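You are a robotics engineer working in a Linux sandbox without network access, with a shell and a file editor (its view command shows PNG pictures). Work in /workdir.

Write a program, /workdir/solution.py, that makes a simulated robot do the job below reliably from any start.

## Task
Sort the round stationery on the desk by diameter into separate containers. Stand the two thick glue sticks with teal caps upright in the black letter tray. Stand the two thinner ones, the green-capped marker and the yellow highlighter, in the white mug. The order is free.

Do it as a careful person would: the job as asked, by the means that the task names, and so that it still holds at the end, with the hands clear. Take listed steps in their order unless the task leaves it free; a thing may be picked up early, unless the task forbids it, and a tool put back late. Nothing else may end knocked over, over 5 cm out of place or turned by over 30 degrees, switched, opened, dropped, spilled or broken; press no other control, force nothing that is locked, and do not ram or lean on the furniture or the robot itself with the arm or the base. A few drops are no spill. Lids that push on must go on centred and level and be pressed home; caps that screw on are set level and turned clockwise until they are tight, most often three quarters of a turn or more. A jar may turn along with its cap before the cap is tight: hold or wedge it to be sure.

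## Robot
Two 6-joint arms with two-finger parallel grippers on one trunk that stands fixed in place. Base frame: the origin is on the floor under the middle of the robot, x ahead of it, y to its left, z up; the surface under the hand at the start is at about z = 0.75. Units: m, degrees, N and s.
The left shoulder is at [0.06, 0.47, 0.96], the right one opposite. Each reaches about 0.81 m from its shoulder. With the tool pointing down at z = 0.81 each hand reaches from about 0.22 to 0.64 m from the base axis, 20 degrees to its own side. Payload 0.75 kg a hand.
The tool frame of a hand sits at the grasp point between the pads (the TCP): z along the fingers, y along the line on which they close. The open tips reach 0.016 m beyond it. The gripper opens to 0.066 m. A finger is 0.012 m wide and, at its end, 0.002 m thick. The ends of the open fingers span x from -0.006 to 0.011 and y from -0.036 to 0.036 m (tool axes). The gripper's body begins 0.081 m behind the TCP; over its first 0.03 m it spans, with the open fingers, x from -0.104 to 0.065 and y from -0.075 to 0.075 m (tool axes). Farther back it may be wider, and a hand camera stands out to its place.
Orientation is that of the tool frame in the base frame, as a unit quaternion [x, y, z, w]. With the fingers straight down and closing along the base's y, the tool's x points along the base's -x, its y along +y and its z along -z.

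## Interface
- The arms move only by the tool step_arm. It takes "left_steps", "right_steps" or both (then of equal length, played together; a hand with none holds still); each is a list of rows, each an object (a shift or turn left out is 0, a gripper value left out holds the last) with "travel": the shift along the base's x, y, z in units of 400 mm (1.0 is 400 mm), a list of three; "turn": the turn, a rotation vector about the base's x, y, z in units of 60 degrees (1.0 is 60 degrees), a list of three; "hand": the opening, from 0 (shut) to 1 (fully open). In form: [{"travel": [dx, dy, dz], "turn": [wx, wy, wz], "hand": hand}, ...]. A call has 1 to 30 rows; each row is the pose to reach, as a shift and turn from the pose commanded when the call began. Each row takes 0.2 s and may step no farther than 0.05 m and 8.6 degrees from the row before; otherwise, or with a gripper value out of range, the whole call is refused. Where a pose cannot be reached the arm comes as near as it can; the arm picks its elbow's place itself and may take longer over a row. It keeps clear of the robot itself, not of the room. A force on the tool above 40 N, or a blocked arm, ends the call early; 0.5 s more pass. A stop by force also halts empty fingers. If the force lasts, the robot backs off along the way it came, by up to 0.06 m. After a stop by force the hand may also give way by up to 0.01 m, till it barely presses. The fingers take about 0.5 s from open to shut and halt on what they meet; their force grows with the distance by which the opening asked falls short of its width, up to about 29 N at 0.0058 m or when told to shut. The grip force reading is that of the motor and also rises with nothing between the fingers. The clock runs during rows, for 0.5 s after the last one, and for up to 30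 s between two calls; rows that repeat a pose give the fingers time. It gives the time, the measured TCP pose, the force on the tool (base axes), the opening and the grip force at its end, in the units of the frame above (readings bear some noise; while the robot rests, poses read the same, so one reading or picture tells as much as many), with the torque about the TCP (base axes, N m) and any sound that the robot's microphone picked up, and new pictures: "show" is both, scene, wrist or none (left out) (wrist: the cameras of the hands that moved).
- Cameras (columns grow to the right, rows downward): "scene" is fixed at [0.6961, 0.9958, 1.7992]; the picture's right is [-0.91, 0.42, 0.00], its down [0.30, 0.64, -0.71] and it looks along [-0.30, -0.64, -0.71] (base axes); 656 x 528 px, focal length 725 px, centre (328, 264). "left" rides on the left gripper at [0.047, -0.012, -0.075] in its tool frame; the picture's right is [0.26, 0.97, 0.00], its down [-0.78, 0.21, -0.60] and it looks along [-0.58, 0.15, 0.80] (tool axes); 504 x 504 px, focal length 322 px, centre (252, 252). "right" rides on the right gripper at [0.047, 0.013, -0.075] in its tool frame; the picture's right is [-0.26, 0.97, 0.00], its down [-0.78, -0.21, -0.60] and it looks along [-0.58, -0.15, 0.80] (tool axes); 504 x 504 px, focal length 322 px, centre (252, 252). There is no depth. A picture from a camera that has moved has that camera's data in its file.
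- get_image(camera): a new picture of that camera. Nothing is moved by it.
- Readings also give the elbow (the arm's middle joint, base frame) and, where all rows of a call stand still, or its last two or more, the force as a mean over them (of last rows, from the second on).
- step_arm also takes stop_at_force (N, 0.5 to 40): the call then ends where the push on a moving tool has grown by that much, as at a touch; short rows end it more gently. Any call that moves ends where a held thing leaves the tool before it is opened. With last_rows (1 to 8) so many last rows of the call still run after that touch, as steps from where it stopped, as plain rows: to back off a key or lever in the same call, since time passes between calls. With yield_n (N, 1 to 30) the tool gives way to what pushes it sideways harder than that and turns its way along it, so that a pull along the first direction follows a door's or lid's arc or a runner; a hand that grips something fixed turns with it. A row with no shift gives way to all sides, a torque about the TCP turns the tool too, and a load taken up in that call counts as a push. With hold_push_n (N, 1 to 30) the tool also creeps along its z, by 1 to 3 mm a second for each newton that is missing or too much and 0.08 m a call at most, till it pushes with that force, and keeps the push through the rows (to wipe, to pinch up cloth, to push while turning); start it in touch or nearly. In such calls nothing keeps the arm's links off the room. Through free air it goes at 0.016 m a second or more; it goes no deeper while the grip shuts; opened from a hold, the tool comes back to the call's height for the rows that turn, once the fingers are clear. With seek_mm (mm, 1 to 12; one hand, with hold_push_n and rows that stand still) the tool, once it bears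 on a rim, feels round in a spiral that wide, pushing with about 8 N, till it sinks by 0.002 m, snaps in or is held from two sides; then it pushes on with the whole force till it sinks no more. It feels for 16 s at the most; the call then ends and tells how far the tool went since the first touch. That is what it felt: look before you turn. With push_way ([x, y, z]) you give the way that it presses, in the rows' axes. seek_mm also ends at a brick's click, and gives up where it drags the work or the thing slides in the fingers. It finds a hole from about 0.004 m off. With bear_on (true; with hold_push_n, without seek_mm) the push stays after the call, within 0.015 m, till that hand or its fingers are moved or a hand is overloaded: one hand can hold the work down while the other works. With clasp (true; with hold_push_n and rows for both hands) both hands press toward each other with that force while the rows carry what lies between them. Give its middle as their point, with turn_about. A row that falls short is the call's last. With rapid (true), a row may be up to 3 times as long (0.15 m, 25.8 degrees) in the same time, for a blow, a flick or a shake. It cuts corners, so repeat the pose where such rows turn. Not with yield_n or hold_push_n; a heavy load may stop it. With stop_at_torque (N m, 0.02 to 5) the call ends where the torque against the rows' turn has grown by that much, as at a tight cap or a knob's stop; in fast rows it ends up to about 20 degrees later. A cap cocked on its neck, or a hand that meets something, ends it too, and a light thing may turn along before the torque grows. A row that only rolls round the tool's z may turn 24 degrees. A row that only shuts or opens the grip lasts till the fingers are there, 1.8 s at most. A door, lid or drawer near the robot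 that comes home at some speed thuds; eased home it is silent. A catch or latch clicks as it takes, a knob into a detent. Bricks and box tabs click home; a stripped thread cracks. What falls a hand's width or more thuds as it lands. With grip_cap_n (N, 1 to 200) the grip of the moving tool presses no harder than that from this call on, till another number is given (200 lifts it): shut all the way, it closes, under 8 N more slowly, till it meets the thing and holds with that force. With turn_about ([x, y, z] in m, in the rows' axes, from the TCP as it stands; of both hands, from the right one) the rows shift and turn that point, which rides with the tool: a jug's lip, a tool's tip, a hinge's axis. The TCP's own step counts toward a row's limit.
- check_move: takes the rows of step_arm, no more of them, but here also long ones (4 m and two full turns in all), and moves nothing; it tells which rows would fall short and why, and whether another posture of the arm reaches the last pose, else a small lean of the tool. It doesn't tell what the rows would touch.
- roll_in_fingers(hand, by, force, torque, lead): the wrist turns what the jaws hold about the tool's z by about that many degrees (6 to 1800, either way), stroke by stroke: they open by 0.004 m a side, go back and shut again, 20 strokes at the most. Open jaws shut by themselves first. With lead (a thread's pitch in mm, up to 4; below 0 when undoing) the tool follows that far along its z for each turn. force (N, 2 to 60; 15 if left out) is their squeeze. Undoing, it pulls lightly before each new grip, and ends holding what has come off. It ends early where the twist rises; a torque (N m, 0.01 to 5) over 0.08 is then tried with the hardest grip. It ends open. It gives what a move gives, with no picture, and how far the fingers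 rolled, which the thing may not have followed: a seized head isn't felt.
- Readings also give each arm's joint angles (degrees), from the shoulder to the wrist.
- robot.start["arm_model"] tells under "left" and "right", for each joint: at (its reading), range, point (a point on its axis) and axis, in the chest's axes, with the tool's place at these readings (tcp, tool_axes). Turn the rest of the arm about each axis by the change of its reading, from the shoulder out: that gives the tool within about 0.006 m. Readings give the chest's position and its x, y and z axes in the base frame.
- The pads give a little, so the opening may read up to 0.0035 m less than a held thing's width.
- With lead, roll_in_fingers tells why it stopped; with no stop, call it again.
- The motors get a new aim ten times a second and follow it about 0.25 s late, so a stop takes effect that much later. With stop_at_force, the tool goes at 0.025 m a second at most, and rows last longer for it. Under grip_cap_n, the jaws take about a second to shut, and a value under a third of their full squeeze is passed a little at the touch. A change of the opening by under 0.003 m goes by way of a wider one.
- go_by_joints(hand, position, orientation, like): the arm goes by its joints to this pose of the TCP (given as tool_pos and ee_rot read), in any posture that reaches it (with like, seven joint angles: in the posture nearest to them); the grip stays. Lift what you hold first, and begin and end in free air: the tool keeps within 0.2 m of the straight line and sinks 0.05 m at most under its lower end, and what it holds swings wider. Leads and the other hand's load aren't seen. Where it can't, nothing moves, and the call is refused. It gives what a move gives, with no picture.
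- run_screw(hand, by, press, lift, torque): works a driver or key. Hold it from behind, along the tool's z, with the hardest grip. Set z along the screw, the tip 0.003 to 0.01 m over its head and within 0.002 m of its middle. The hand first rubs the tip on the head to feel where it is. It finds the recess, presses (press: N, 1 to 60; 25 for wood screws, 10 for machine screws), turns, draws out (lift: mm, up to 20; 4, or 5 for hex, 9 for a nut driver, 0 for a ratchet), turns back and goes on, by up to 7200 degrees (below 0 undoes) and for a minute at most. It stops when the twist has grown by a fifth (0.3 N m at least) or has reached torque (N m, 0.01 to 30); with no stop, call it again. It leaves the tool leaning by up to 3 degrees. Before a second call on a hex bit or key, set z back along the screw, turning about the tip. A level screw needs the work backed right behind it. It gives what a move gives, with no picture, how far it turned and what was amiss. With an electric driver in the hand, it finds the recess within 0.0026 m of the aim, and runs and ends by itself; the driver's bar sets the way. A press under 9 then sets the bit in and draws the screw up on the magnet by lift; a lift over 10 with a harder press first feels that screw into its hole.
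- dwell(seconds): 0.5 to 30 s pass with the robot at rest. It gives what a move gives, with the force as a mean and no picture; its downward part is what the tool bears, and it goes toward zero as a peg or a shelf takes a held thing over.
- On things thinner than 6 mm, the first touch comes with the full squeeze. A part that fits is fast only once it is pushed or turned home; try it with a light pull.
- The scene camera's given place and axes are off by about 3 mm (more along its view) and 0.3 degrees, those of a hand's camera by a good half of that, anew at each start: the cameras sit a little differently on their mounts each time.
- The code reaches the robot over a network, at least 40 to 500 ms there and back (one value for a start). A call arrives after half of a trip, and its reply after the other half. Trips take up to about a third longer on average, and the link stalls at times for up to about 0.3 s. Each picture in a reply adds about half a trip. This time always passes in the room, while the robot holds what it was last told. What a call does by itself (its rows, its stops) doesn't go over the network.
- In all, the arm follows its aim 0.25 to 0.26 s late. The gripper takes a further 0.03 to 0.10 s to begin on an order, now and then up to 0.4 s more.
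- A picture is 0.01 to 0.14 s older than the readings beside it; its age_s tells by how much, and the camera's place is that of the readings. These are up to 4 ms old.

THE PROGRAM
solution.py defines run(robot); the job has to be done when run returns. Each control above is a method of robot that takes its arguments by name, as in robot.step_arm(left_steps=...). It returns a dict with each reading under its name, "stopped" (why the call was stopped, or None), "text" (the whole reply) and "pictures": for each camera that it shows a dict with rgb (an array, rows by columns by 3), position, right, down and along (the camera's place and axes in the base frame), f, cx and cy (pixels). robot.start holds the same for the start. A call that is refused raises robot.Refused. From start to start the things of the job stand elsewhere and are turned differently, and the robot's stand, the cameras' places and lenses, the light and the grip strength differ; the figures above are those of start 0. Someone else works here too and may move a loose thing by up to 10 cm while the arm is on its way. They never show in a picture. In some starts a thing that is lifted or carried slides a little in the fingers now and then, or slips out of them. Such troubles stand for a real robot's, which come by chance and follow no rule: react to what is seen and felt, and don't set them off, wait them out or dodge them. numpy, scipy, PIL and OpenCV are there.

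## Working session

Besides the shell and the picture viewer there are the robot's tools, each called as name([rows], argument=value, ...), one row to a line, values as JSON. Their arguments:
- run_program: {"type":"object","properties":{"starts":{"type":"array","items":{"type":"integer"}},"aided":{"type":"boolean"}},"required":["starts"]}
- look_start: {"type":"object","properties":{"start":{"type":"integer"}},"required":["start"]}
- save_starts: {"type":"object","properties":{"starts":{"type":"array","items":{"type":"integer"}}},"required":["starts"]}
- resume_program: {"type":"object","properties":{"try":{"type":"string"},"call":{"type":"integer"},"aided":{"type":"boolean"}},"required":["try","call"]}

Start 0 reads:
time: 0.0
left_tool_pos: [0.2677, 0.1122, 1.0876]
left_ee_rot: [0.001, 1.0, 0.005, -0.002]
left_contact_force: [0.3, 0.9, -0.1]
left_moment: [-0.07, -0.04, -0.03]
left_width: 0.0661
left_grasp_force: 0.1
left_joint angles: [59.9, 11.7, 0.0, 69.5, -0.1, 99.4, 59.8]
left_elbow: [0.1214, 0.3681, 1.2396]
right_tool_pos: [0.3359, -0.1114, 1.0298]
right_ee_rot: [-0.001, 1.0, -0.005, -0.004]
right_contact_force: [0.2, 0.5, 0.8]
right_moment: [0.01, -0.02, 0.01]
right_width: 0.0659
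right_grasp_force: 0.1
right_joint angles: [52.4, 19.3, 0.0, 69.5, 0.1, 92.0, 52.3]
right_elbow: [0.1575, -0.3474, 1.2232]
chest position: [-0.0001, -0.0, 0.9599]
chest axes: [[1.0, -0.0002, 0.0], [0.0002, 1.0, 0.0], [0.0, 0.0, 1.0]]
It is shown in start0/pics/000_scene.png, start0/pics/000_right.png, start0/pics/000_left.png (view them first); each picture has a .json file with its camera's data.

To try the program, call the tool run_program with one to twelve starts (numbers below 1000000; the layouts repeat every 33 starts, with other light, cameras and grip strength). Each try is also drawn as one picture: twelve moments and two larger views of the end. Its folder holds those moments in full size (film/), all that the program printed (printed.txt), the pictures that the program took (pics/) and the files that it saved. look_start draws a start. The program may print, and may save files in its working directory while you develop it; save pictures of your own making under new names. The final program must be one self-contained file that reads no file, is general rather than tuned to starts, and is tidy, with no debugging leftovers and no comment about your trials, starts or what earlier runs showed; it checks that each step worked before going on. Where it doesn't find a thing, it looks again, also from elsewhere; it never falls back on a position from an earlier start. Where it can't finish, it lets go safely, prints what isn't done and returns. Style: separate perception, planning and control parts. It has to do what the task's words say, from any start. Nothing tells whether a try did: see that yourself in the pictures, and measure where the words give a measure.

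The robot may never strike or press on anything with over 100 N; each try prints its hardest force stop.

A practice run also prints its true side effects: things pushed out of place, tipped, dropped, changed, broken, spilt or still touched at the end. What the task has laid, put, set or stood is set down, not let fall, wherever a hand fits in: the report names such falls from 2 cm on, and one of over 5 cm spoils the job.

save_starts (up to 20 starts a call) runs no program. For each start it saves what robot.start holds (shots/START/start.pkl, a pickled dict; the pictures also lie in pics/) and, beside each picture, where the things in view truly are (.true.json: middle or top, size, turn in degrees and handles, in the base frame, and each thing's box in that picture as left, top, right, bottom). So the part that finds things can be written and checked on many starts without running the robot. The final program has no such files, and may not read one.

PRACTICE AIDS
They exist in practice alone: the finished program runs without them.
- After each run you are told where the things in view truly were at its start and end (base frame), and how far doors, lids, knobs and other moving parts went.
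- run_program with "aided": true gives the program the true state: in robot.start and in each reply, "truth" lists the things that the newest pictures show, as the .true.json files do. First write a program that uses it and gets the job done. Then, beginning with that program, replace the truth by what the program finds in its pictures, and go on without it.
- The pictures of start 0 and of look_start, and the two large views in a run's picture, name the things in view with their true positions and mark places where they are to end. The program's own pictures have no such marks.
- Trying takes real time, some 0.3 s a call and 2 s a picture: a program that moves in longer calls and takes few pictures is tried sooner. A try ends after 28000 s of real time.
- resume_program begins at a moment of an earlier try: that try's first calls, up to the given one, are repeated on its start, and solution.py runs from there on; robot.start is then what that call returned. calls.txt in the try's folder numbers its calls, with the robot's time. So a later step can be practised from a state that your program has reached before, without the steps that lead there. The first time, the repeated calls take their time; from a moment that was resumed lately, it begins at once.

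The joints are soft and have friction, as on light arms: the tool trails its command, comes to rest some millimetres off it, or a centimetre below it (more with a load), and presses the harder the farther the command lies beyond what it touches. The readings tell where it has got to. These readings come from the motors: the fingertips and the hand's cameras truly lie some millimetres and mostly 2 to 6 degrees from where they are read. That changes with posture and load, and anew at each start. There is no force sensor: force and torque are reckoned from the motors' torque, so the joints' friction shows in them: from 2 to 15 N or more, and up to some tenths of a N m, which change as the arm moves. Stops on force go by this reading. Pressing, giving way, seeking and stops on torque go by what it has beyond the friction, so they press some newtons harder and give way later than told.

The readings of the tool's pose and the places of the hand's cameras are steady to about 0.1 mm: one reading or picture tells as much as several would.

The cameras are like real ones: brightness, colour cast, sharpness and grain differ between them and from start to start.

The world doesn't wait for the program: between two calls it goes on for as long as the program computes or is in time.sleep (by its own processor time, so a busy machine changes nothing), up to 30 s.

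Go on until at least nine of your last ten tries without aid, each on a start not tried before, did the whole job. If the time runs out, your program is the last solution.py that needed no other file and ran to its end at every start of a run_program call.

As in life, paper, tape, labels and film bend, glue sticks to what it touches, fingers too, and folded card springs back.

```bash
cd /workdir; ls -laR . | head -50; cat start0/pics/*.json; nproc; free -g; python3 -V; python3 -c "import cv2, scipy, numpy; print(cv2.__version__, scipy.__version__, numpy.__version__)"; pip list 2>/dev/null
```

```text
.:
total 16
drwxr-xr-x  4 agent agent 4096 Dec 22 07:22 .
drwxr-xr-x 22 root  root  4096 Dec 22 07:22 ..
drwxr-xr-x  2 agent agent 4096 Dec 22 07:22 pics
drwxr-xr-x  3 agent agent 4096 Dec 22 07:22 start0

./pics:
total 8
drwxr-xr-x 2 agent agent 4096 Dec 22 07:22 .
drwxr-xr-x 4 agent agent 4096 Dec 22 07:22 ..

./start0:
total 12
drwxr-xr-x 3 agent agent 4096 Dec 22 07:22 .
drwxr-xr-x 4 agent agent 4096 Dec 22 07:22 ..
drwxr-xr-x 2 agent agent 4096 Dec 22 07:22 pics

./start0/pics:
total 1072
drwxr-xr-x 2 agent agent   4096 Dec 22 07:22 .
drwxr-xr-x 3 agent agent   4096 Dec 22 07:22 ..
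-rw-r--r-- 1 agent agent    196 Jan  1  1970 000_left.json
-rw-r--r-- 1 agent agent 309775 Jan  1  1970 000_left.png
-rw-r--r-- 1 agent agent    199 Jan  1  1970 000_right.json
-rw-r--r-- 1 agent agent 284165 Jan  1  1970 000_right.png
-rw-r--r-- 1 agent agent    198 Jan  1  1970 000_scene.json
-rw-r--r-- 1 agent agent 478368 Jan  1  1970 000_scene.png
{"position": [0.2206, 0.099, 1.163], "right": [-0.2557, 0.9667, 0.0108], "down": [0.7781, 0.1991, 0.5958], "along": [0.5737, 0.1608, -0.8031], "f": 322.5, "cx": 252.0, "cy": 252.0, "age_s": 0.124}{"position": [0.2896, -0.0985, 1.1062], "right": [0.2534, 0.9673, -0.0131], "down": [0.7818, -0.1968, 0.5917], "along": [0.5697, -0.1602, -0.806], "f": 322.5, "cx": 252.0, "cy": 252.0, "age_s": 0.12}{"position": [0.6961, 0.9958, 1.7992], "right": [-0.9064, 0.4225, 0.0], "down": [0.2994, 0.6423, -0.7055], "along": [-0.2981, -0.6395, -0.7087], "f": 725.3, "cx": 328.0, "cy": 264.0, "age_s": 0.128}2
               total        used        free      shared  buff/cache   available
Mem:               3           0           3           0           0           3
Swap:              0           0           0
Python 3.13.15
4.12.0 1.16.1 2.3.5
```

View /workdir/start0/pics/000_scene.png

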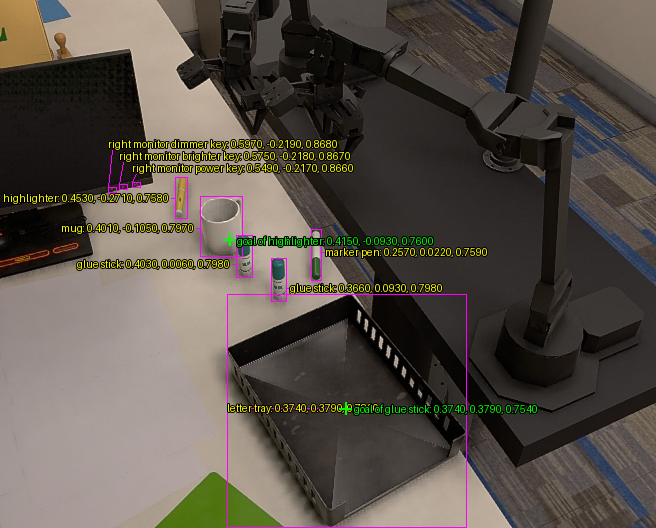

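View /workdir/start0/pics/000_right.png

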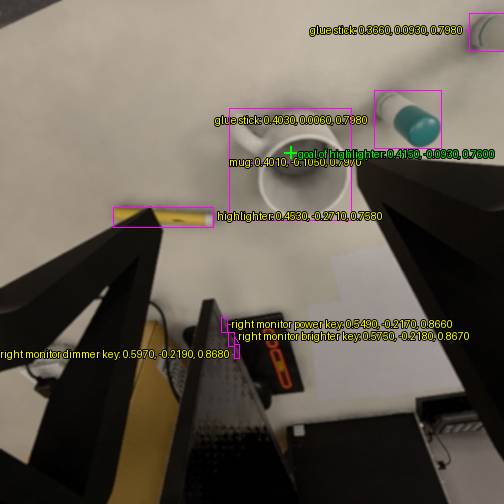

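View /workdir/start0/pics/000_left.png

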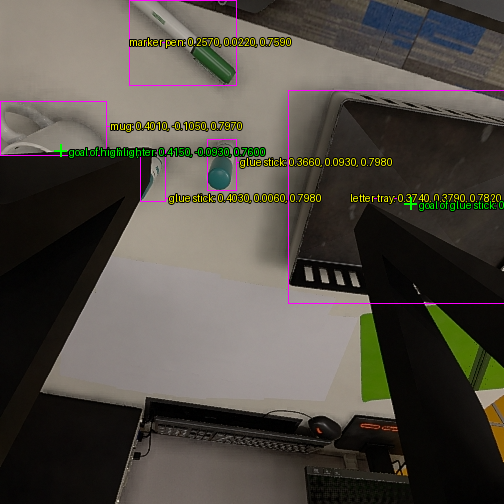

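save_starts(starts=[0,1,2,3,4,5,6,7,8,9,10,11,12,13,14,15,16,17,18,19])

```text
shots/0: start.pkl, pics/000_scene.true.json, pics/000_right.true.json, pics/000_left.true.json
shots/1: start.pkl, pics/000_scene.true.json, pics/000_right.true.json, pics/000_left.true.json
shots/2: start.pkl, pics/000_scene.true.json, pics/000_right.true.json, pics/000_left.true.json
shots/3: start.pkl, pics/000_scene.true.json, pics/000_right.true.json, pics/000_left.true.json
shots/4: start.pkl, pics/000_scene.true.json, pics/000_right.true.json, pics/000_left.true.json
shots/5: start.pkl, pics/000_scene.true.json, pics/000_right.true.json, pics/000_left.true.json
shots/6: start.pkl, pics/000_scene.true.json, pics/000_right.true.json, pics/000_left.true.json
shots/7: start.pkl, pics/000_scene.true.json, pics/000_right.true.json, pics/000_left.true.json
shots/8: start.pkl, pics/000_scene.true.json, pics/000_right.true.json, pics/000_left.true.json
shots/9: start.pkl, pics/000_scene.true.json, pics/000_right.true.json, pics/000_left.true.json
shots/10: start.pkl, pics/000_scene.true.json, pics/000_right.true.json, pics/000_left.true.json
shots/11: start.pkl, pics/000_scene.true.json, pics/000_right.true.json, pics/000_left.true.json
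shots/12: start.pkl, pics/000_scene.true.json, pics/000_right.true.json, pics/000_left.true.json
shots/13: start.pkl, pics/000_scene.true.json, pics/000_right.true.json, pics/000_left.true.json
shots/14: start.pkl, pics/000_scene.true.json, pics/000_right.true.json, pics/000_left.true.json
shots/15: start.pkl, pics/000_scene.true.json, pics/000_right.true.json, pics/000_left.true.json
shots/16: start.pkl, pics/000_scene.true.json, pics/000_right.true.json, pics/000_left.true.json
shots/17: start.pkl, pics/000_scene.true.json, pics/000_right.true.json, pics/000_left.true.json
shots/18: start.pkl, pics/000_scene.true.json, pics/000_right.true.json, pics/000_left.true.json
shots/19: start.pkl, pics/000_scene.true.json, pics/000_right.true.json, pics/000_left.true.json
```

```bash
cd /workdir; ls -R shots | head -40; ls pics | head
```

```text
shots:
0
1
10
11
12
13
14
15
16
17
18
19
2
3
4
5
6
7
8
9

shots/0:
pics
start.pkl

shots/0/pics:
000_left.json
000_left.png
000_left.true.json
000_right.json
000_right.png
000_right.true.json
000_scene.json
000_scene.png
000_scene.true.json

shots/1:
pics
start.pkl
```

```bash
cd /workdir; cat shots/0/pics/000_scene.true.json; echo; python3 -c "
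import pickle
s=pickle.load(open('shots/0/start.pkl','rb'))
for k,v in s.items():
    if k=='pictures':
        for c,p in v.items(): print(c,{a:(b if a!='rgb' else b.shape) for a,b in p.items()})
    else: print(k,':',v)
"
```

```text
{"time_s": 0.0, "things": [{"name": "glue stick", "centre": [0.403, 0.006, 0.798], "size": [0.025, 0.024, 0.097], "yaw": 179.0, "tilt": 0, "foot_top_z": [0.75, 0.847], "box": [236, 235, 252, 277]}, {"name": "tray", "top": [0.374, 0.379, 0.754], "size": [0.24, 0.33], "yaw": -174.0}, {"name": "glue stick", "centre": [0.366, 0.093, 0.798], "size": [0.025, 0.024, 0.097], "yaw": 148.0, "tilt": 0, "foot_top_z": [0.75, 0.847], "box": [271, 258, 286, 301]}, {"name": "marker pen", "centre": [0.257, 0.022, 0.759], "size": [0.135, 0.02, 0.018], "yaw": 66.0, "tilt": 0, "foot_top_z": [0.75, 0.768], "box": [311, 229, 321, 280]}, {"name": "mug", "centre": [0.401, -0.105, 0.797], "size": [0.116, 0.078, 0.095], "yaw": -139.0, "tilt": 0, "foot_top_z": [0.75, 0.845], "handles": [[0.361, -0.14, 0.805]], "box": [200, 196, 242, 256]}, {"name": "highlighter", "centre": [0.453, -0.271, 0.758], "size": [0.122, 0.017, 0.017], "yaw": -112.0, "tilt": 0, "foot_top_z": [0.75, 0.767], "box": [175, 177, 187, 218]}, {"name": "right monitor power key", "centre": [0.549, -0.217, 0.866], "handles": [[0.549, -0.215, 0.866]], "moves": "slides", "axis": [-0.06, -1.0, 0.0], "now": -0.0, "shut_open": [0.0, 0.002], "box": [132, 182, 140, 187]}, {"name": "right monitor brighter key", "centre": [0.575, -0.218, 0.867], "handles": [[0.575, -0.217, 0.867]], "moves": "slides", "axis": [-0.06, -1.0, 0.0], "now": -0.0, "shut_open": [0.0, 0.002], "box": [119, 184, 127, 189]}, {"name": "right monitor dimmer key", "centre": [0.597, -0.219, 0.868], "handles": [[0.597, -0.218, 0.868]], "moves":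 "slides", "axis": [-0.06, -1.0, 0.0], "now": -0.0, "shut_open": [0.0, 0.002], "box": [108, 187, 116, 192]}, {"name": "letter tray", "centre": [0.374, 0.379, 0.782], "size": [0.255, 0.345, 0.065], "yaw": -174.0, "tilt": 0, "foot_top_z": [0.75, 0.815], "box": [227, 294, 466, 527]}]}
stopped : None
text : time: 0.0
left_tool_pos: [0.2677, 0.1122, 1.0876]
left_ee_rot: [0.001, 1.0, 0.005, -0.002]
left_contact_force: [0.3, 0.9, -0.1]
left_moment: [-0.07, -0.04, -0.03]
left_width: 0.0661
left_grasp_force: 0.1
left_joint angles: [59.9, 11.7, 0.0, 69.5, -0.1, 99.4, 59.8]
left_elbow: [0.1214, 0.3681, 1.2396]
right_tool_pos: [0.3359, -0.1114, 1.0298]
right_ee_rot: [-0.001, 1.0, -0.005, -0.004]
right_contact_force: [0.2, 0.5, 0.8]
right_moment: [0.01, -0.02, 0.01]
right_width: 0.0659
right_grasp_force: 0.1
right_joint angles: [52.4, 19.3, 0.0, 69.5, 0.1, 92.0, 52.3]
right_elbow: [0.1575, -0.3474, 1.2232]
chest position: [-0.0001, -0.0, 0.9599]
chest axes: [[1.0, -0.0002, 0.0], [0.0002, 1.0, 0.0], [0.0, 0.0, 1.0]]
time : 0.0
left_tool_pos : [0.2677, 0.1122, 1.0876]
left_ee_rot : [0.001, 1.0, 0.005, -0.002]
left_contact_force : [0.3, 0.9, -0.1]
left_moment : [-0.07, -0.04, -0.03]
left_width : 0.0661
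left_grasp_force : 0.1
left_joint angles : [59.9, 11.7, 0.0, 69.5, -0.1, 99.4, 59.8]
left_elbow : [0.1214, 0.3681, 1.2396]
right_tool_pos : [0.3359, -0.1114, 1.0298]
right_ee_rot : [-0.001, 1.0, -0.005, -0.004]
right_contact_force : [0.2, 0.5, 0.8]
right_moment : [0.01, -0.02, 0.01]
right_width : 0.0659
right_grasp_force : 0.1
right_joint angles : [52.4, 19.3, 0.0, 69.5, 0.1, 92.0, 52.3]
right_elbow : [0.1575, -0.3474, 1.2232]
chest position : [-0.0001, -0.0, 0.9599]
chest axes : [[1.0, -0.0002, 0.0], [0.0002, 1.0, 0.0], [0.0, 0.0, 1.0]]
scene {'position': array([0.6961, 0.9958, 1.7992]), 'right': array([-0.9064,  0.4225,  0.    ]), 'down': array([ 0.2994,  0.6423, -0.7055]), 'along': array([-0.2981, -0.6395, -0.7087]), 'f': 725.3, 'cx': 328.0, 'cy': 264.0, 'age_s': 0.128, 'rgb': (528, 656, 3)}
right {'position': array([ 0.2896, -0.0985,  1.1062]), 'right': array([ 0.2534,  0.9673, -0.0131]), 'down': array([ 0.7818, -0.1968,  0.5917]), 'along': array([ 0.5697, -0.1602, -0.806 ]), 'f': 322.5, 'cx': 252.0, 'cy': 252.0, 'age_s': 0.12, 'rgb': (504, 504, 3)}
left {'position': array([0.2206, 0.099 , 1.163 ]), 'right': array([-0.2557,  0.9667,  0.0108]), 'down': array([0.7781, 0.1991, 0.5958]), 'along': array([ 0.5737,  0.1608, -0.8031]), 'f': 322.5, 'cx': 252.0, 'cy': 252.0, 'age_s': 0.124, 'rgb': (504, 504, 3)}
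arm_model : {'left': {'at': [59.92, 11.7, 0.0, 69.52, -0.07, 99.42, 59.76], 'range': [[-175.0, 175.0], [-104.0, 70.0], [0.0, 0.0], [2.0, 178.0], [-175.0, 175.0], [-105.0, 126.0], [-175.0, 175.0]], 'point': [[0.06, 0.47, -0.048], [0.06, 0.47, 0.0], [0.06, 0.47, 0.0], [0.1197, 0.3669, 0.2817], [0.2188, 0.1959, 0.3122], [0.2683, 0.1104, 0.3275], [0.2679, 0.1114, 0.2227]], 'axis': [[0.0, 0.0, -1.0], [0.8653, 0.5013, 0.0], [0.0, 0.0, 0.0], [0.8653, 0.5013, 0.0], [-0.4954, 0.8552, -0.1526], [0.8652, 0.5014, 0.0012], [0.0045, -0.0103, 0.9999]], 'slides': [False, False, False, False, False, False, False], 'tcp': [0.2675, 0.1124, 0.1277], 'tool_axes': [[-1.0, 0.0017, 0.0038], [0.0017, 0.9999, 0.0103], [-0.0037, 0.0103, -0.9999]]}, 'right': {'at': [52.42, 19.32, 0.0, 69.53, 0.05, 92.0, 52.3], 'range': [[-175.0, 175.0], [-104.0, 70.0], [0.0, 0.0], [2.0, 178.0], [-175.0, 175.0], [-105.0, 126.0], [-175.0, 175.0]], 'point': [[0.06, -0.47, -0.0481], [0.06, -0.47, 0.0], [0.06, -0.47, 0.0], [0.1548, -0.3468, 0.2634], [0.2768, -0.1883, 0.2674], [0.3377, -0.1091, 0.2694], [0.3367, -0.1103, 0.1647]], 'axis': [[0.0, 0.0, 1.0], [-0.7925, 0.6099, 0.0], [0.0, 0.0, 0.0], [-0.7925, 0.6099, 0.0], [0.6098, 0.7923, 0.0201], [-0.7925, 0.6099, 0.0009], [-0.0097, -0.0112, -0.9999]], 'slides': [False, False, False, False, False, False, False], 'tcp': [0.3359, -0.1113, 0.0697], 'tool_axes': [[-1.0, -0.0013, 0.0089], [-0.0014, 0.9999, -0.0112], [-0.0089, -0.0112, -0.9999]]}}
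```

```bash
cd /workdir; mkdir -p dev; cat > dev/sheet.py <<'E'
import sys
from PIL import Image, ImageDraw
def sheet(paths,out,cols,scale=1.0,labels=None):
    ims=[Image.open(p).convert('RGB') for p in paths]
    w=int(max(i.width for i in ims)*scale);h=int(max(i.height for i in ims)*scale)
    rows=(len(ims)+cols-1)//cols
    S=Image.new('RGB',(w*cols,h*rows))
    for k,i in enumerate(ims):
        j=i.resize((int(i.width*scale),int(i.height*scale)),Image.LANCZOS)
        ImageDraw.Draw(j).text((3,3),labels[k] if labels else paths[k][-30:],fill=(255,255,0))
        S.paste(j,((k%cols)*w,(k//cols)*h))
    S.save(out)
if __name__=='__main__':
    sheet(sys.argv[4:],sys.argv[1],int(sys.argv[2]),float(sys.argv[3]))
E
python3 dev/sheet.py dev/a.png 3 1 shots/{1,2,3,4,5,6}/pics/000_scene.png
```

```text
(no output)
```

View /workdir/dev/a.png

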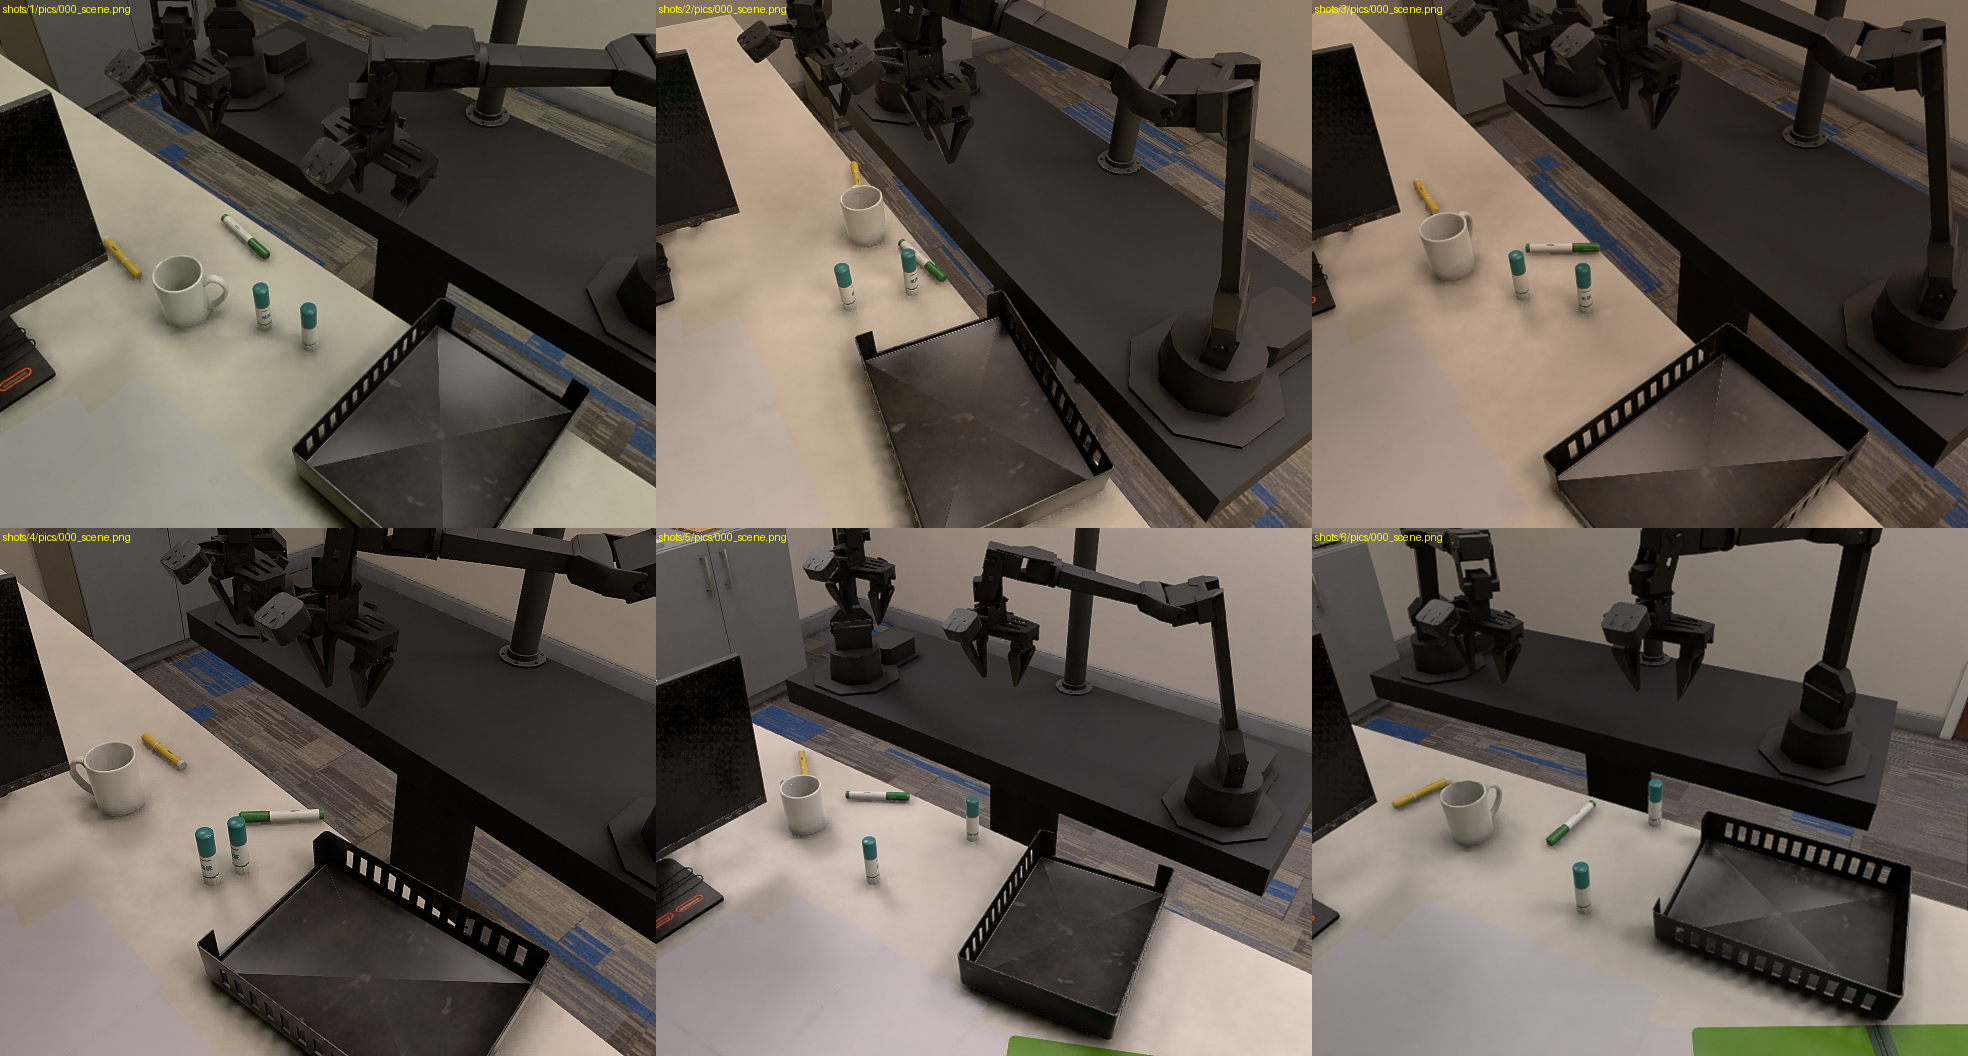

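save_starts(starts=[20,21,22,23,24,25,26,27,28,29,30,31,32,33,34,35,36,37,38,39])

```text
shots/20: start.pkl, pics/000_scene.true.json, pics/000_right.true.json, pics/000_left.true.json
shots/21: start.pkl, pics/000_scene.true.json, pics/000_right.true.json, pics/000_left.true.json
shots/22: start.pkl, pics/000_scene.true.json, pics/000_right.true.json, pics/000_left.true.json
shots/23: start.pkl, pics/000_scene.true.json, pics/000_right.true.json, pics/000_left.true.json
shots/24: start.pkl, pics/000_scene.true.json, pics/000_right.true.json, pics/000_left.true.json
shots/25: start.pkl, pics/000_scene.true.json, pics/000_right.true.json, pics/000_left.true.json
shots/26: start.pkl, pics/000_scene.true.json, pics/000_right.true.json, pics/000_left.true.json
shots/27: start.pkl, pics/000_scene.true.json, pics/000_right.true.json, pics/000_left.true.json
shots/28: start.pkl, pics/000_scene.true.json, pics/000_right.true.json, pics/000_left.true.json
shots/29: start.pkl, pics/000_scene.true.json, pics/000_right.true.json, pics/000_left.true.json
shots/30: start.pkl, pics/000_scene.true.json, pics/000_right.true.json, pics/000_left.true.json
shots/31: start.pkl, pics/000_scene.true.json, pics/000_right.true.json, pics/000_left.true.json
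shots/32: start.pkl, pics/000_scene.true.json, pics/000_right.true.json, pics/000_left.true.json
shots/33: start.pkl, pics/000_scene.true.json, pics/000_right.true.json, pics/000_left.true.json
shots/34: start.pkl, pics/000_scene.true.json, pics/000_right.true.json, pics/000_left.true.json
shots/35: start.pkl, pics/000_scene.true.json, pics/000_right.true.json, pics/000_left.true.json
shots/36: start.pkl, pics/000_scene.true.json, pics/000_right.true.json, pics/000_left.true.json
shots/37: start.pkl, pics/000_scene.true.json, pics/000_right.true.json, pics/000_left.true.json
shots/38: start.pkl, pics/000_scene.true.json, pics/000_right.true.json, pics/000_left.true.json
shots/39: start.pkl, pics/000_scene.true.json, pics/000_right.true.json, pics/000_left.true.json
```

```bash
cd /workdir; cat > dev/tab.py <<'E'
import json,pickle,sys,numpy as np,os
for s in sorted(int(x) for x in os.listdir('shots')):
    T={}
    for c in ['scene','left','right']:
        for t in json.load(open(f'shots/{s}/pics/000_{c}.true.json'))['things']:
            if 'centre' in t: T[(t['name'],tuple(t['centre']))]=t
    st=pickle.load(open(f'shots/{s}/start.pkl','rb'))
    o=[]
    for k in sorted(T):
        t=T[k]
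        if 'key' in t['name']:
            if 'power' in t['name']: o.append('key %.2f %.2f'%tuple(t['centre'][:2]))
            continue
        o.append('%s %.2f %.2f %.3f y%d'%(t['name'][:4],*t['centre'],t.get('yaw',0)))
    print(s,' | '.join(o), np.round(st['pictures']['scene']['position'],2), st['chest position'][2])
E
python3 dev/tab.py
```

```text
0 glue 0.37 0.09 0.798 y148 | glue 0.40 0.01 0.798 y179 | high 0.45 -0.27 0.758 y-112 | lett 0.37 0.38 0.782 y-174 | mark 0.26 0.02 0.759 y66 | mug 0.40 -0.10 0.797 y-139 | key 0.55 -0.22 [0.7 1.  1.8] 0.9599
1 glue 0.42 0.08 0.798 y-20 | glue 0.44 -0.00 0.798 y168 | high 0.51 -0.30 0.758 y84 | lett 0.42 0.33 0.782 y-90 | mark 0.33 -0.17 0.759 y83 | mug 0.49 -0.11 0.797 y132 | righ 0.65 -0.44 0.796 y0 | key 0.60 -0.22 [0.82 0.48 1.56] 0.9601
2 glue 0.30 0.03 0.798 y-166 | glue 0.41 0.00 0.798 y-115 | high 0.25 -0.34 0.758 y-106 | lett 0.34 0.31 0.782 y-9 | mark 0.25 -0.03 0.759 y99 | mug 0.30 -0.18 0.797 y-100 | key 0.55 -0.22 [0.58 0.7  1.5 ] 0.96
3 glue 0.38 0.07 0.798 y164 | glue 0.45 -0.01 0.798 y43 | high 0.48 -0.38 0.758 y86 | mark 0.34 -0.07 0.759 y144 | mug 0.50 -0.16 0.797 y-148 | key 0.60 -0.22 [0.74 0.72 1.54] 0.96
4 glue 0.49 0.03 0.798 y100 | glue 0.53 0.02 0.798 y127 | high 0.43 -0.29 0.758 y-87 | lett 0.48 0.29 0.782 y11 | mark 0.38 -0.02 0.759 y-37 | mug 0.56 -0.24 0.797 y-51 | key 0.65 -0.22 [0.83 0.61 1.46] 0.96
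5 glue 0.32 0.08 0.798 y-44 | glue 0.53 0.00 0.798 y-132 | high 0.35 -0.37 0.758 y52 | mark 0.34 -0.16 0.759 y122 | mug 0.48 -0.23 0.797 y-100 | key 0.60 -0.22 [1.21 0.74 1.66] 0.9601
6 glue 0.30 0.23 0.798 y-145 | glue 0.54 0.21 0.798 y-88 | high 0.42 -0.23 0.758 y-19 | lett 0.42 0.51 0.782 y1 | mark 0.37 0.09 0.759 y-6 | mug 0.46 -0.06 0.797 y164 | key 0.60 -0.17 [1.03 0.54 1.44] 0.9601
7 glue 0.37 0.11 0.798 y120 | glue 0.55 -0.06 0.798 y71 | high 0.34 -0.36 0.758 y-141 | lett 0.45 0.38 0.782 y180 | mark 0.38 -0.17 0.759 y-99 | mug 0.53 0.04 0.797 y107 | key 0.60 -0.22 [ 0.78 -0.35  1.64] 0.9599
8 glue 0.45 0.17 0.798 y-124 | glue 0.52 0.14 0.798 y101 | high 0.44 -0.32 0.758 y-131 | lett 0.48 0.41 0.782 y-104 | mark 0.42 -0.15 0.759 y82 | mug 0.59 -0.10 0.797 y92 | key 0.65 -0.17 [0.71 0.87 1.41] 0.9601
9 glue 0.41 -0.06 0.798 y82 | glue 0.47 -0.07 0.798 y-98 | high 0.43 -0.46 0.758 y10 | lett 0.44 0.19 0.782 y-94 | mark 0.33 -0.08 0.759 y134 | mug 0.47 -0.22 0.797 y163 | key 0.60 -0.27 [0.8  0.21 1.68] 0.96
10 glue 0.51 0.02 0.798 y91 | glue 0.58 -0.01 0.798 y-59 | high 0.49 -0.38 0.758 y166 | lett 0.48 0.31 0.782 y90 | mark 0.41 -0.19 0.759 y-152 | mug 0.55 -0.13 0.797 y-179 | key 0.65 -0.27 [1.14 0.71 1.67] 0.9601
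11 glue 0.39 0.10 0.798 y132 | glue 0.49 0.04 0.798 y178 | high 0.38 -0.24 0.758 y4 | lett 0.46 0.39 0.782 y3 | mark 0.34 -0.10 0.759 y170 | mug 0.53 -0.07 0.797 y123 | key 0.60 -0.17 [0.42 0.78 1.57] 0.9599
12 glue 0.38 0.02 0.798 y-17 | glue 0.49 0.01 0.798 y98 | high 0.51 -0.26 0.758 y-141 | mark 0.43 -0.07 0.759 y-90 | mug 0.59 -0.09 0.797 y-115 | key 0.65 -0.22 [ 0.8  -0.25  1.68] 0.9601
13 glue 0.40 0.11 0.798 y-47 | glue 0.57 0.07 0.798 y132 | high 0.45 -0.41 0.758 y-34 | lett 0.51 0.35 0.783 y-13 | mark 0.37 -0.09 0.759 y-105 | mug 0.55 -0.13 0.797 y120 | key 0.65 -0.22 [0.68 0.82 1.44] 0.9601
14 glue 0.35 0.02 0.798 y143 | glue 0.61 0.06 0.798 y-37 | high 0.47 -0.21 0.758 y116 | lett 0.47 0.28 0.782 y100 | mark 0.37 -0.20 0.759 y-57 | mug 0.53 -0.09 0.797 y-4 | key 0.65 -0.27 [1.   0.2  1.48] 0.9599
15 glue 0.32 -0.01 0.798 y98 | glue 0.50 0.01 0.798 y-32 | high 0.44 -0.37 0.758 y-92 | lett 0.42 0.34 0.782 y-76 | mark 0.34 -0.11 0.759 y30 | mug 0.53 -0.11 0.797 y-119 | key 0.60 -0.27 [0.95 0.83 1.76] 0.9598
16 glue 0.44 0.15 0.798 y-85 | glue 0.50 -0.04 0.798 y-127 | high 0.54 -0.29 0.758 y-37 | lett 0.48 0.39 0.782 y77 | mark 0.41 -0.07 0.759 y129 | mug 0.62 -0.12 0.797 y-56 | key 0.65 -0.17 [0.65 0.62 1.67] 0.9601
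17 glue 0.42 0.10 0.798 y73 | glue 0.51 -0.02 0.798 y114 | high 0.55 -0.30 0.758 y-62 | mark 0.38 0.00 0.759 y-149 | mug 0.41 -0.17 0.797 y-145 | key 0.60 -0.22 [0.58 0.75 1.55] 0.9602
18 glue 0.42 0.10 0.798 y-75 | glue 0.43 0.15 0.798 y-16 | high 0.50 -0.29 0.758 y-149 | mark 0.35 -0.14 0.759 y81 | mug 0.54 -0.06 0.797 y-30 | key 0.60 -0.17 [0.41 0.73 1.72] 0.9599
19 glue 0.46 -0.02 0.798 y139 | glue 0.53 0.00 0.798 y56 | high 0.31 -0.42 0.758 y108 | lett 0.39 0.30 0.782 y3 | mark 0.34 -0.14 0.759 y65 | mug 0.44 -0.29 0.797 y-166 | righ 0.65 -0.49 0.796 y0 | righ 0.83 -0.35 1.012 y0 | key 0.60 -0.27 | righ 0.82 -0.30 1.002 y0 | righ 0.82 -0.33 1.012 y0 [0.79 0.3  1.68] 0.96
20 glue 0.40 0.13 0.798 y157 | glue 0.55 0.21 0.798 y85 | high 0.47 -0.23 0.758 y21 | mark 0.39 -0.09 0.759 y148 | mug 0.42 0.03 0.797 y108 | key 0.65 -0.17 [0.37 1.18 1.81] 0.9601
21 glue 0.35 0.02 0.798 y103 | glue 0.59 -0.01 0.798 y151 | high 0.47 -0.29 0.758 y83 | lett 0.47 0.38 0.782 y149 | mark 0.39 -0.08 0.759 y159 | mug 0.55 -0.15 0.797 y83 | key 0.65 -0.17 [1.21 0.77 1.69] 0.9598
22 glue 0.37 -0.03 0.798 y-85 | glue 0.41 -0.08 0.798 y-163 | high 0.47 -0.29 0.758 y42 | lett 0.38 0.27 0.782 y-178 | mark 0.32 -0.16 0.759 y-111 | mug 0.52 -0.07 0.797 y6 | key 0.60 -0.27 [0.48 0.74 1.49] 0.96
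23 glue 0.44 0.05 0.798 y-171 | glue 0.45 -0.02 0.798 y1 | high 0.33 -0.31 0.758 y-23 | lett 0.42 0.31 0.782 y23 | mark 0.31 -0.18 0.759 y94 | mug 0.41 -0.19 0.797 y115 [ 0.64 -0.51  1.53] 0.9599
24 glue 0.39 0.08 0.798 y-58 | glue 0.59 0.10 0.798 y-43 | high 0.57 -0.35 0.758 y77 | mark 0.36 -0.04 0.759 y-100 | mug 0.52 -0.04 0.797 y48 [0.12 0.85 1.4 ] 0.96
25 glue 0.44 -0.03 0.798 y22 | glue 0.53 0.08 0.798 y-169 | high 0.54 -0.34 0.758 y148 | lett 0.45 0.36 0.782 y175 | mark 0.40 -0.16 0.759 y-163 | mug 0.55 -0.09 0.797 y-143 | key 0.60 -0.22 [ 0.32 -0.55  1.67] 0.96
26 glue 0.31 0.11 0.798 y-125 | glue 0.37 0.06 0.798 y-40 | high 0.38 -0.40 0.758 y-63 | lett 0.42 0.36 0.782 y-180 | mark 0.33 -0.14 0.759 y-29 | mug 0.51 -0.05 0.797 y144 [ 0.9  -0.03  1.7 ] 0.9599
27 glue 0.30 0.12 0.798 y75 | glue 0.39 -0.04 0.798 y-152 | high 0.48 -0.38 0.758 y158 | lett 0.47 0.30 0.782 y-174 | mark 0.32 -0.03 0.759 y63 | mug 0.53 -0.17 0.797 y115 | key 0.60 -0.27 [0.77 0.76 1.38] 0.9601
28 glue 0.38 -0.03 0.798 y68 | glue 0.42 -0.06 0.798 y163 | high 0.46 -0.45 0.758 y143 | lett 0.44 0.28 0.782 y174 | mark 0.36 -0.27 0.759 y-137 | mug 0.52 -0.08 0.797 y-14 [ 0.91 -0.58  2.02] 0.9599
29 glue 0.40 0.09 0.798 y120 | glue 0.47 0.15 0.798 y-143 | high 0.51 -0.17 0.758 y3 | lett 0.44 0.43 0.782 y25 | mark 0.34 -0.01 0.759 y-21 | mug 0.39 -0.13 0.797 y-95 | key 0.60 -0.17 [0.8  0.55 1.65] 0.9602
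30 glue 0.34 0.21 0.798 y44 | glue 0.43 0.16 0.798 y119 | high 0.52 -0.34 0.758 y162 | mark 0.44 -0.16 0.759 y107 | mug 0.49 0.05 0.797 y83 | key 0.65 -0.17 [1.03 0.88 1.89] 0.96
31 glue 0.36 -0.07 0.798 y74 | glue 0.48 0.01 0.798 y-177 | high 0.33 -0.31 0.758 y-85 | lett 0.38 0.34 0.782 y12 | mark 0.28 -0.16 0.759 y-61 | mug 0.47 -0.21 0.797 y163 | key 0.55 -0.22 [0.99 0.46 1.42] 0.9599
32 glue 0.30 -0.00 0.798 y175 | glue 0.38 -0.03 0.798 y128 | high 0.30 -0.34 0.758 y17 | lett 0.40 0.37 0.783 y172 | mark 0.30 -0.16 0.759 y-178 | mug 0.47 -0.13 0.797 y31 | righ 0.60 -0.44 0.796 y0 | righ 0.78 -0.30 1.012 y0 | key 0.55 -0.22 | righ 0.77 -0.25 1.002 y0 | righ 0.77 -0.28 1.012 y0 [0.73 0.67 1.53] 0.96
33 glue 0.37 0.09 0.798 y148 | glue 0.40 0.01 0.798 y180 | high 0.45 -0.27 0.758 y-112 | lett 0.37 0.38 0.782 y-174 | mark 0.26 0.02 0.759 y66 | mug 0.40 -0.10 0.797 y-139 | key 0.55 -0.22 [0.67 0.69 1.57] 0.9599
34 glue 0.42 0.08 0.798 y-20 | glue 0.44 -0.00 0.798 y167 | high 0.51 -0.30 0.758 y84 | lett 0.42 0.33 0.782 y-90 | mark 0.33 -0.17 0.759 y83 | mug 0.49 -0.11 0.797 y132 | righ 0.65 -0.44 0.796 y0 | key 0.60 -0.22 [0.71 0.69 1.46] 0.9599
35 glue 0.30 0.03 0.798 y-166 | glue 0.41 0.00 0.798 y-115 | high 0.25 -0.34 0.758 y-106 | lett 0.34 0.31 0.782 y-9 | mark 0.25 -0.03 0.759 y99 | mug 0.30 -0.18 0.797 y-100 | key 0.55 -0.22 [0.52 0.73 1.5 ] 0.96
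36 glue 0.38 0.07 0.798 y164 | glue 0.45 -0.01 0.798 y43 | high 0.48 -0.38 0.758 y86 | mark 0.34 -0.07 0.759 y144 | mug 0.50 -0.16 0.797 y-148 [0.24 0.91 1.42] 0.96
37 glue 0.49 0.03 0.798 y100 | glue 0.53 0.02 0.798 y127 | high 0.43 -0.29 0.758 y-87 | lett 0.48 0.29 0.782 y10 | mark 0.38 -0.02 0.759 y-37 | mug 0.56 -0.24 0.797 y-51 [0.4  0.83 1.39] 0.9602
38 glue 0.32 0.08 0.798 y-43 | glue 0.53 0.00 0.798 y-132 | high 0.35 -0.37 0.758 y52 | lett 0.44 0.37 0.782 y-80 | mark 0.34 -0.16 0.759 y122 | mug 0.48 -0.23 0.797 y-100 | righ 0.65 -0.44 0.796 y0 [ 0.7  -0.5   1.62] 0.9598
39 glue 0.30 0.23 0.798 y-145 | glue 0.54 0.21 0.798 y-88 | high 0.42 -0.23 0.758 y-19 | lett 0.42 0.51 0.782 y1 | mark 0.37 0.09 0.759 y-6 | mug 0.46 -0.06 0.797 y164 | key 0.60 -0.17 [0.04 0.92 1.48] 0.9599
```

```bash
cd /workdir; python3 dev/sheet.py dev/a.png 4 0.75 shots/{7,9,12,14,20,23,24,25,26,28,36,39}/pics/000_scene.png; python3 dev/sheet.py dev/b.png 4 0.9 shots/{1,4,9}/pics/000_{left,right}.png shots/{14,19,29}/pics/000_{left,right}.png
```

```text
(no output)
```

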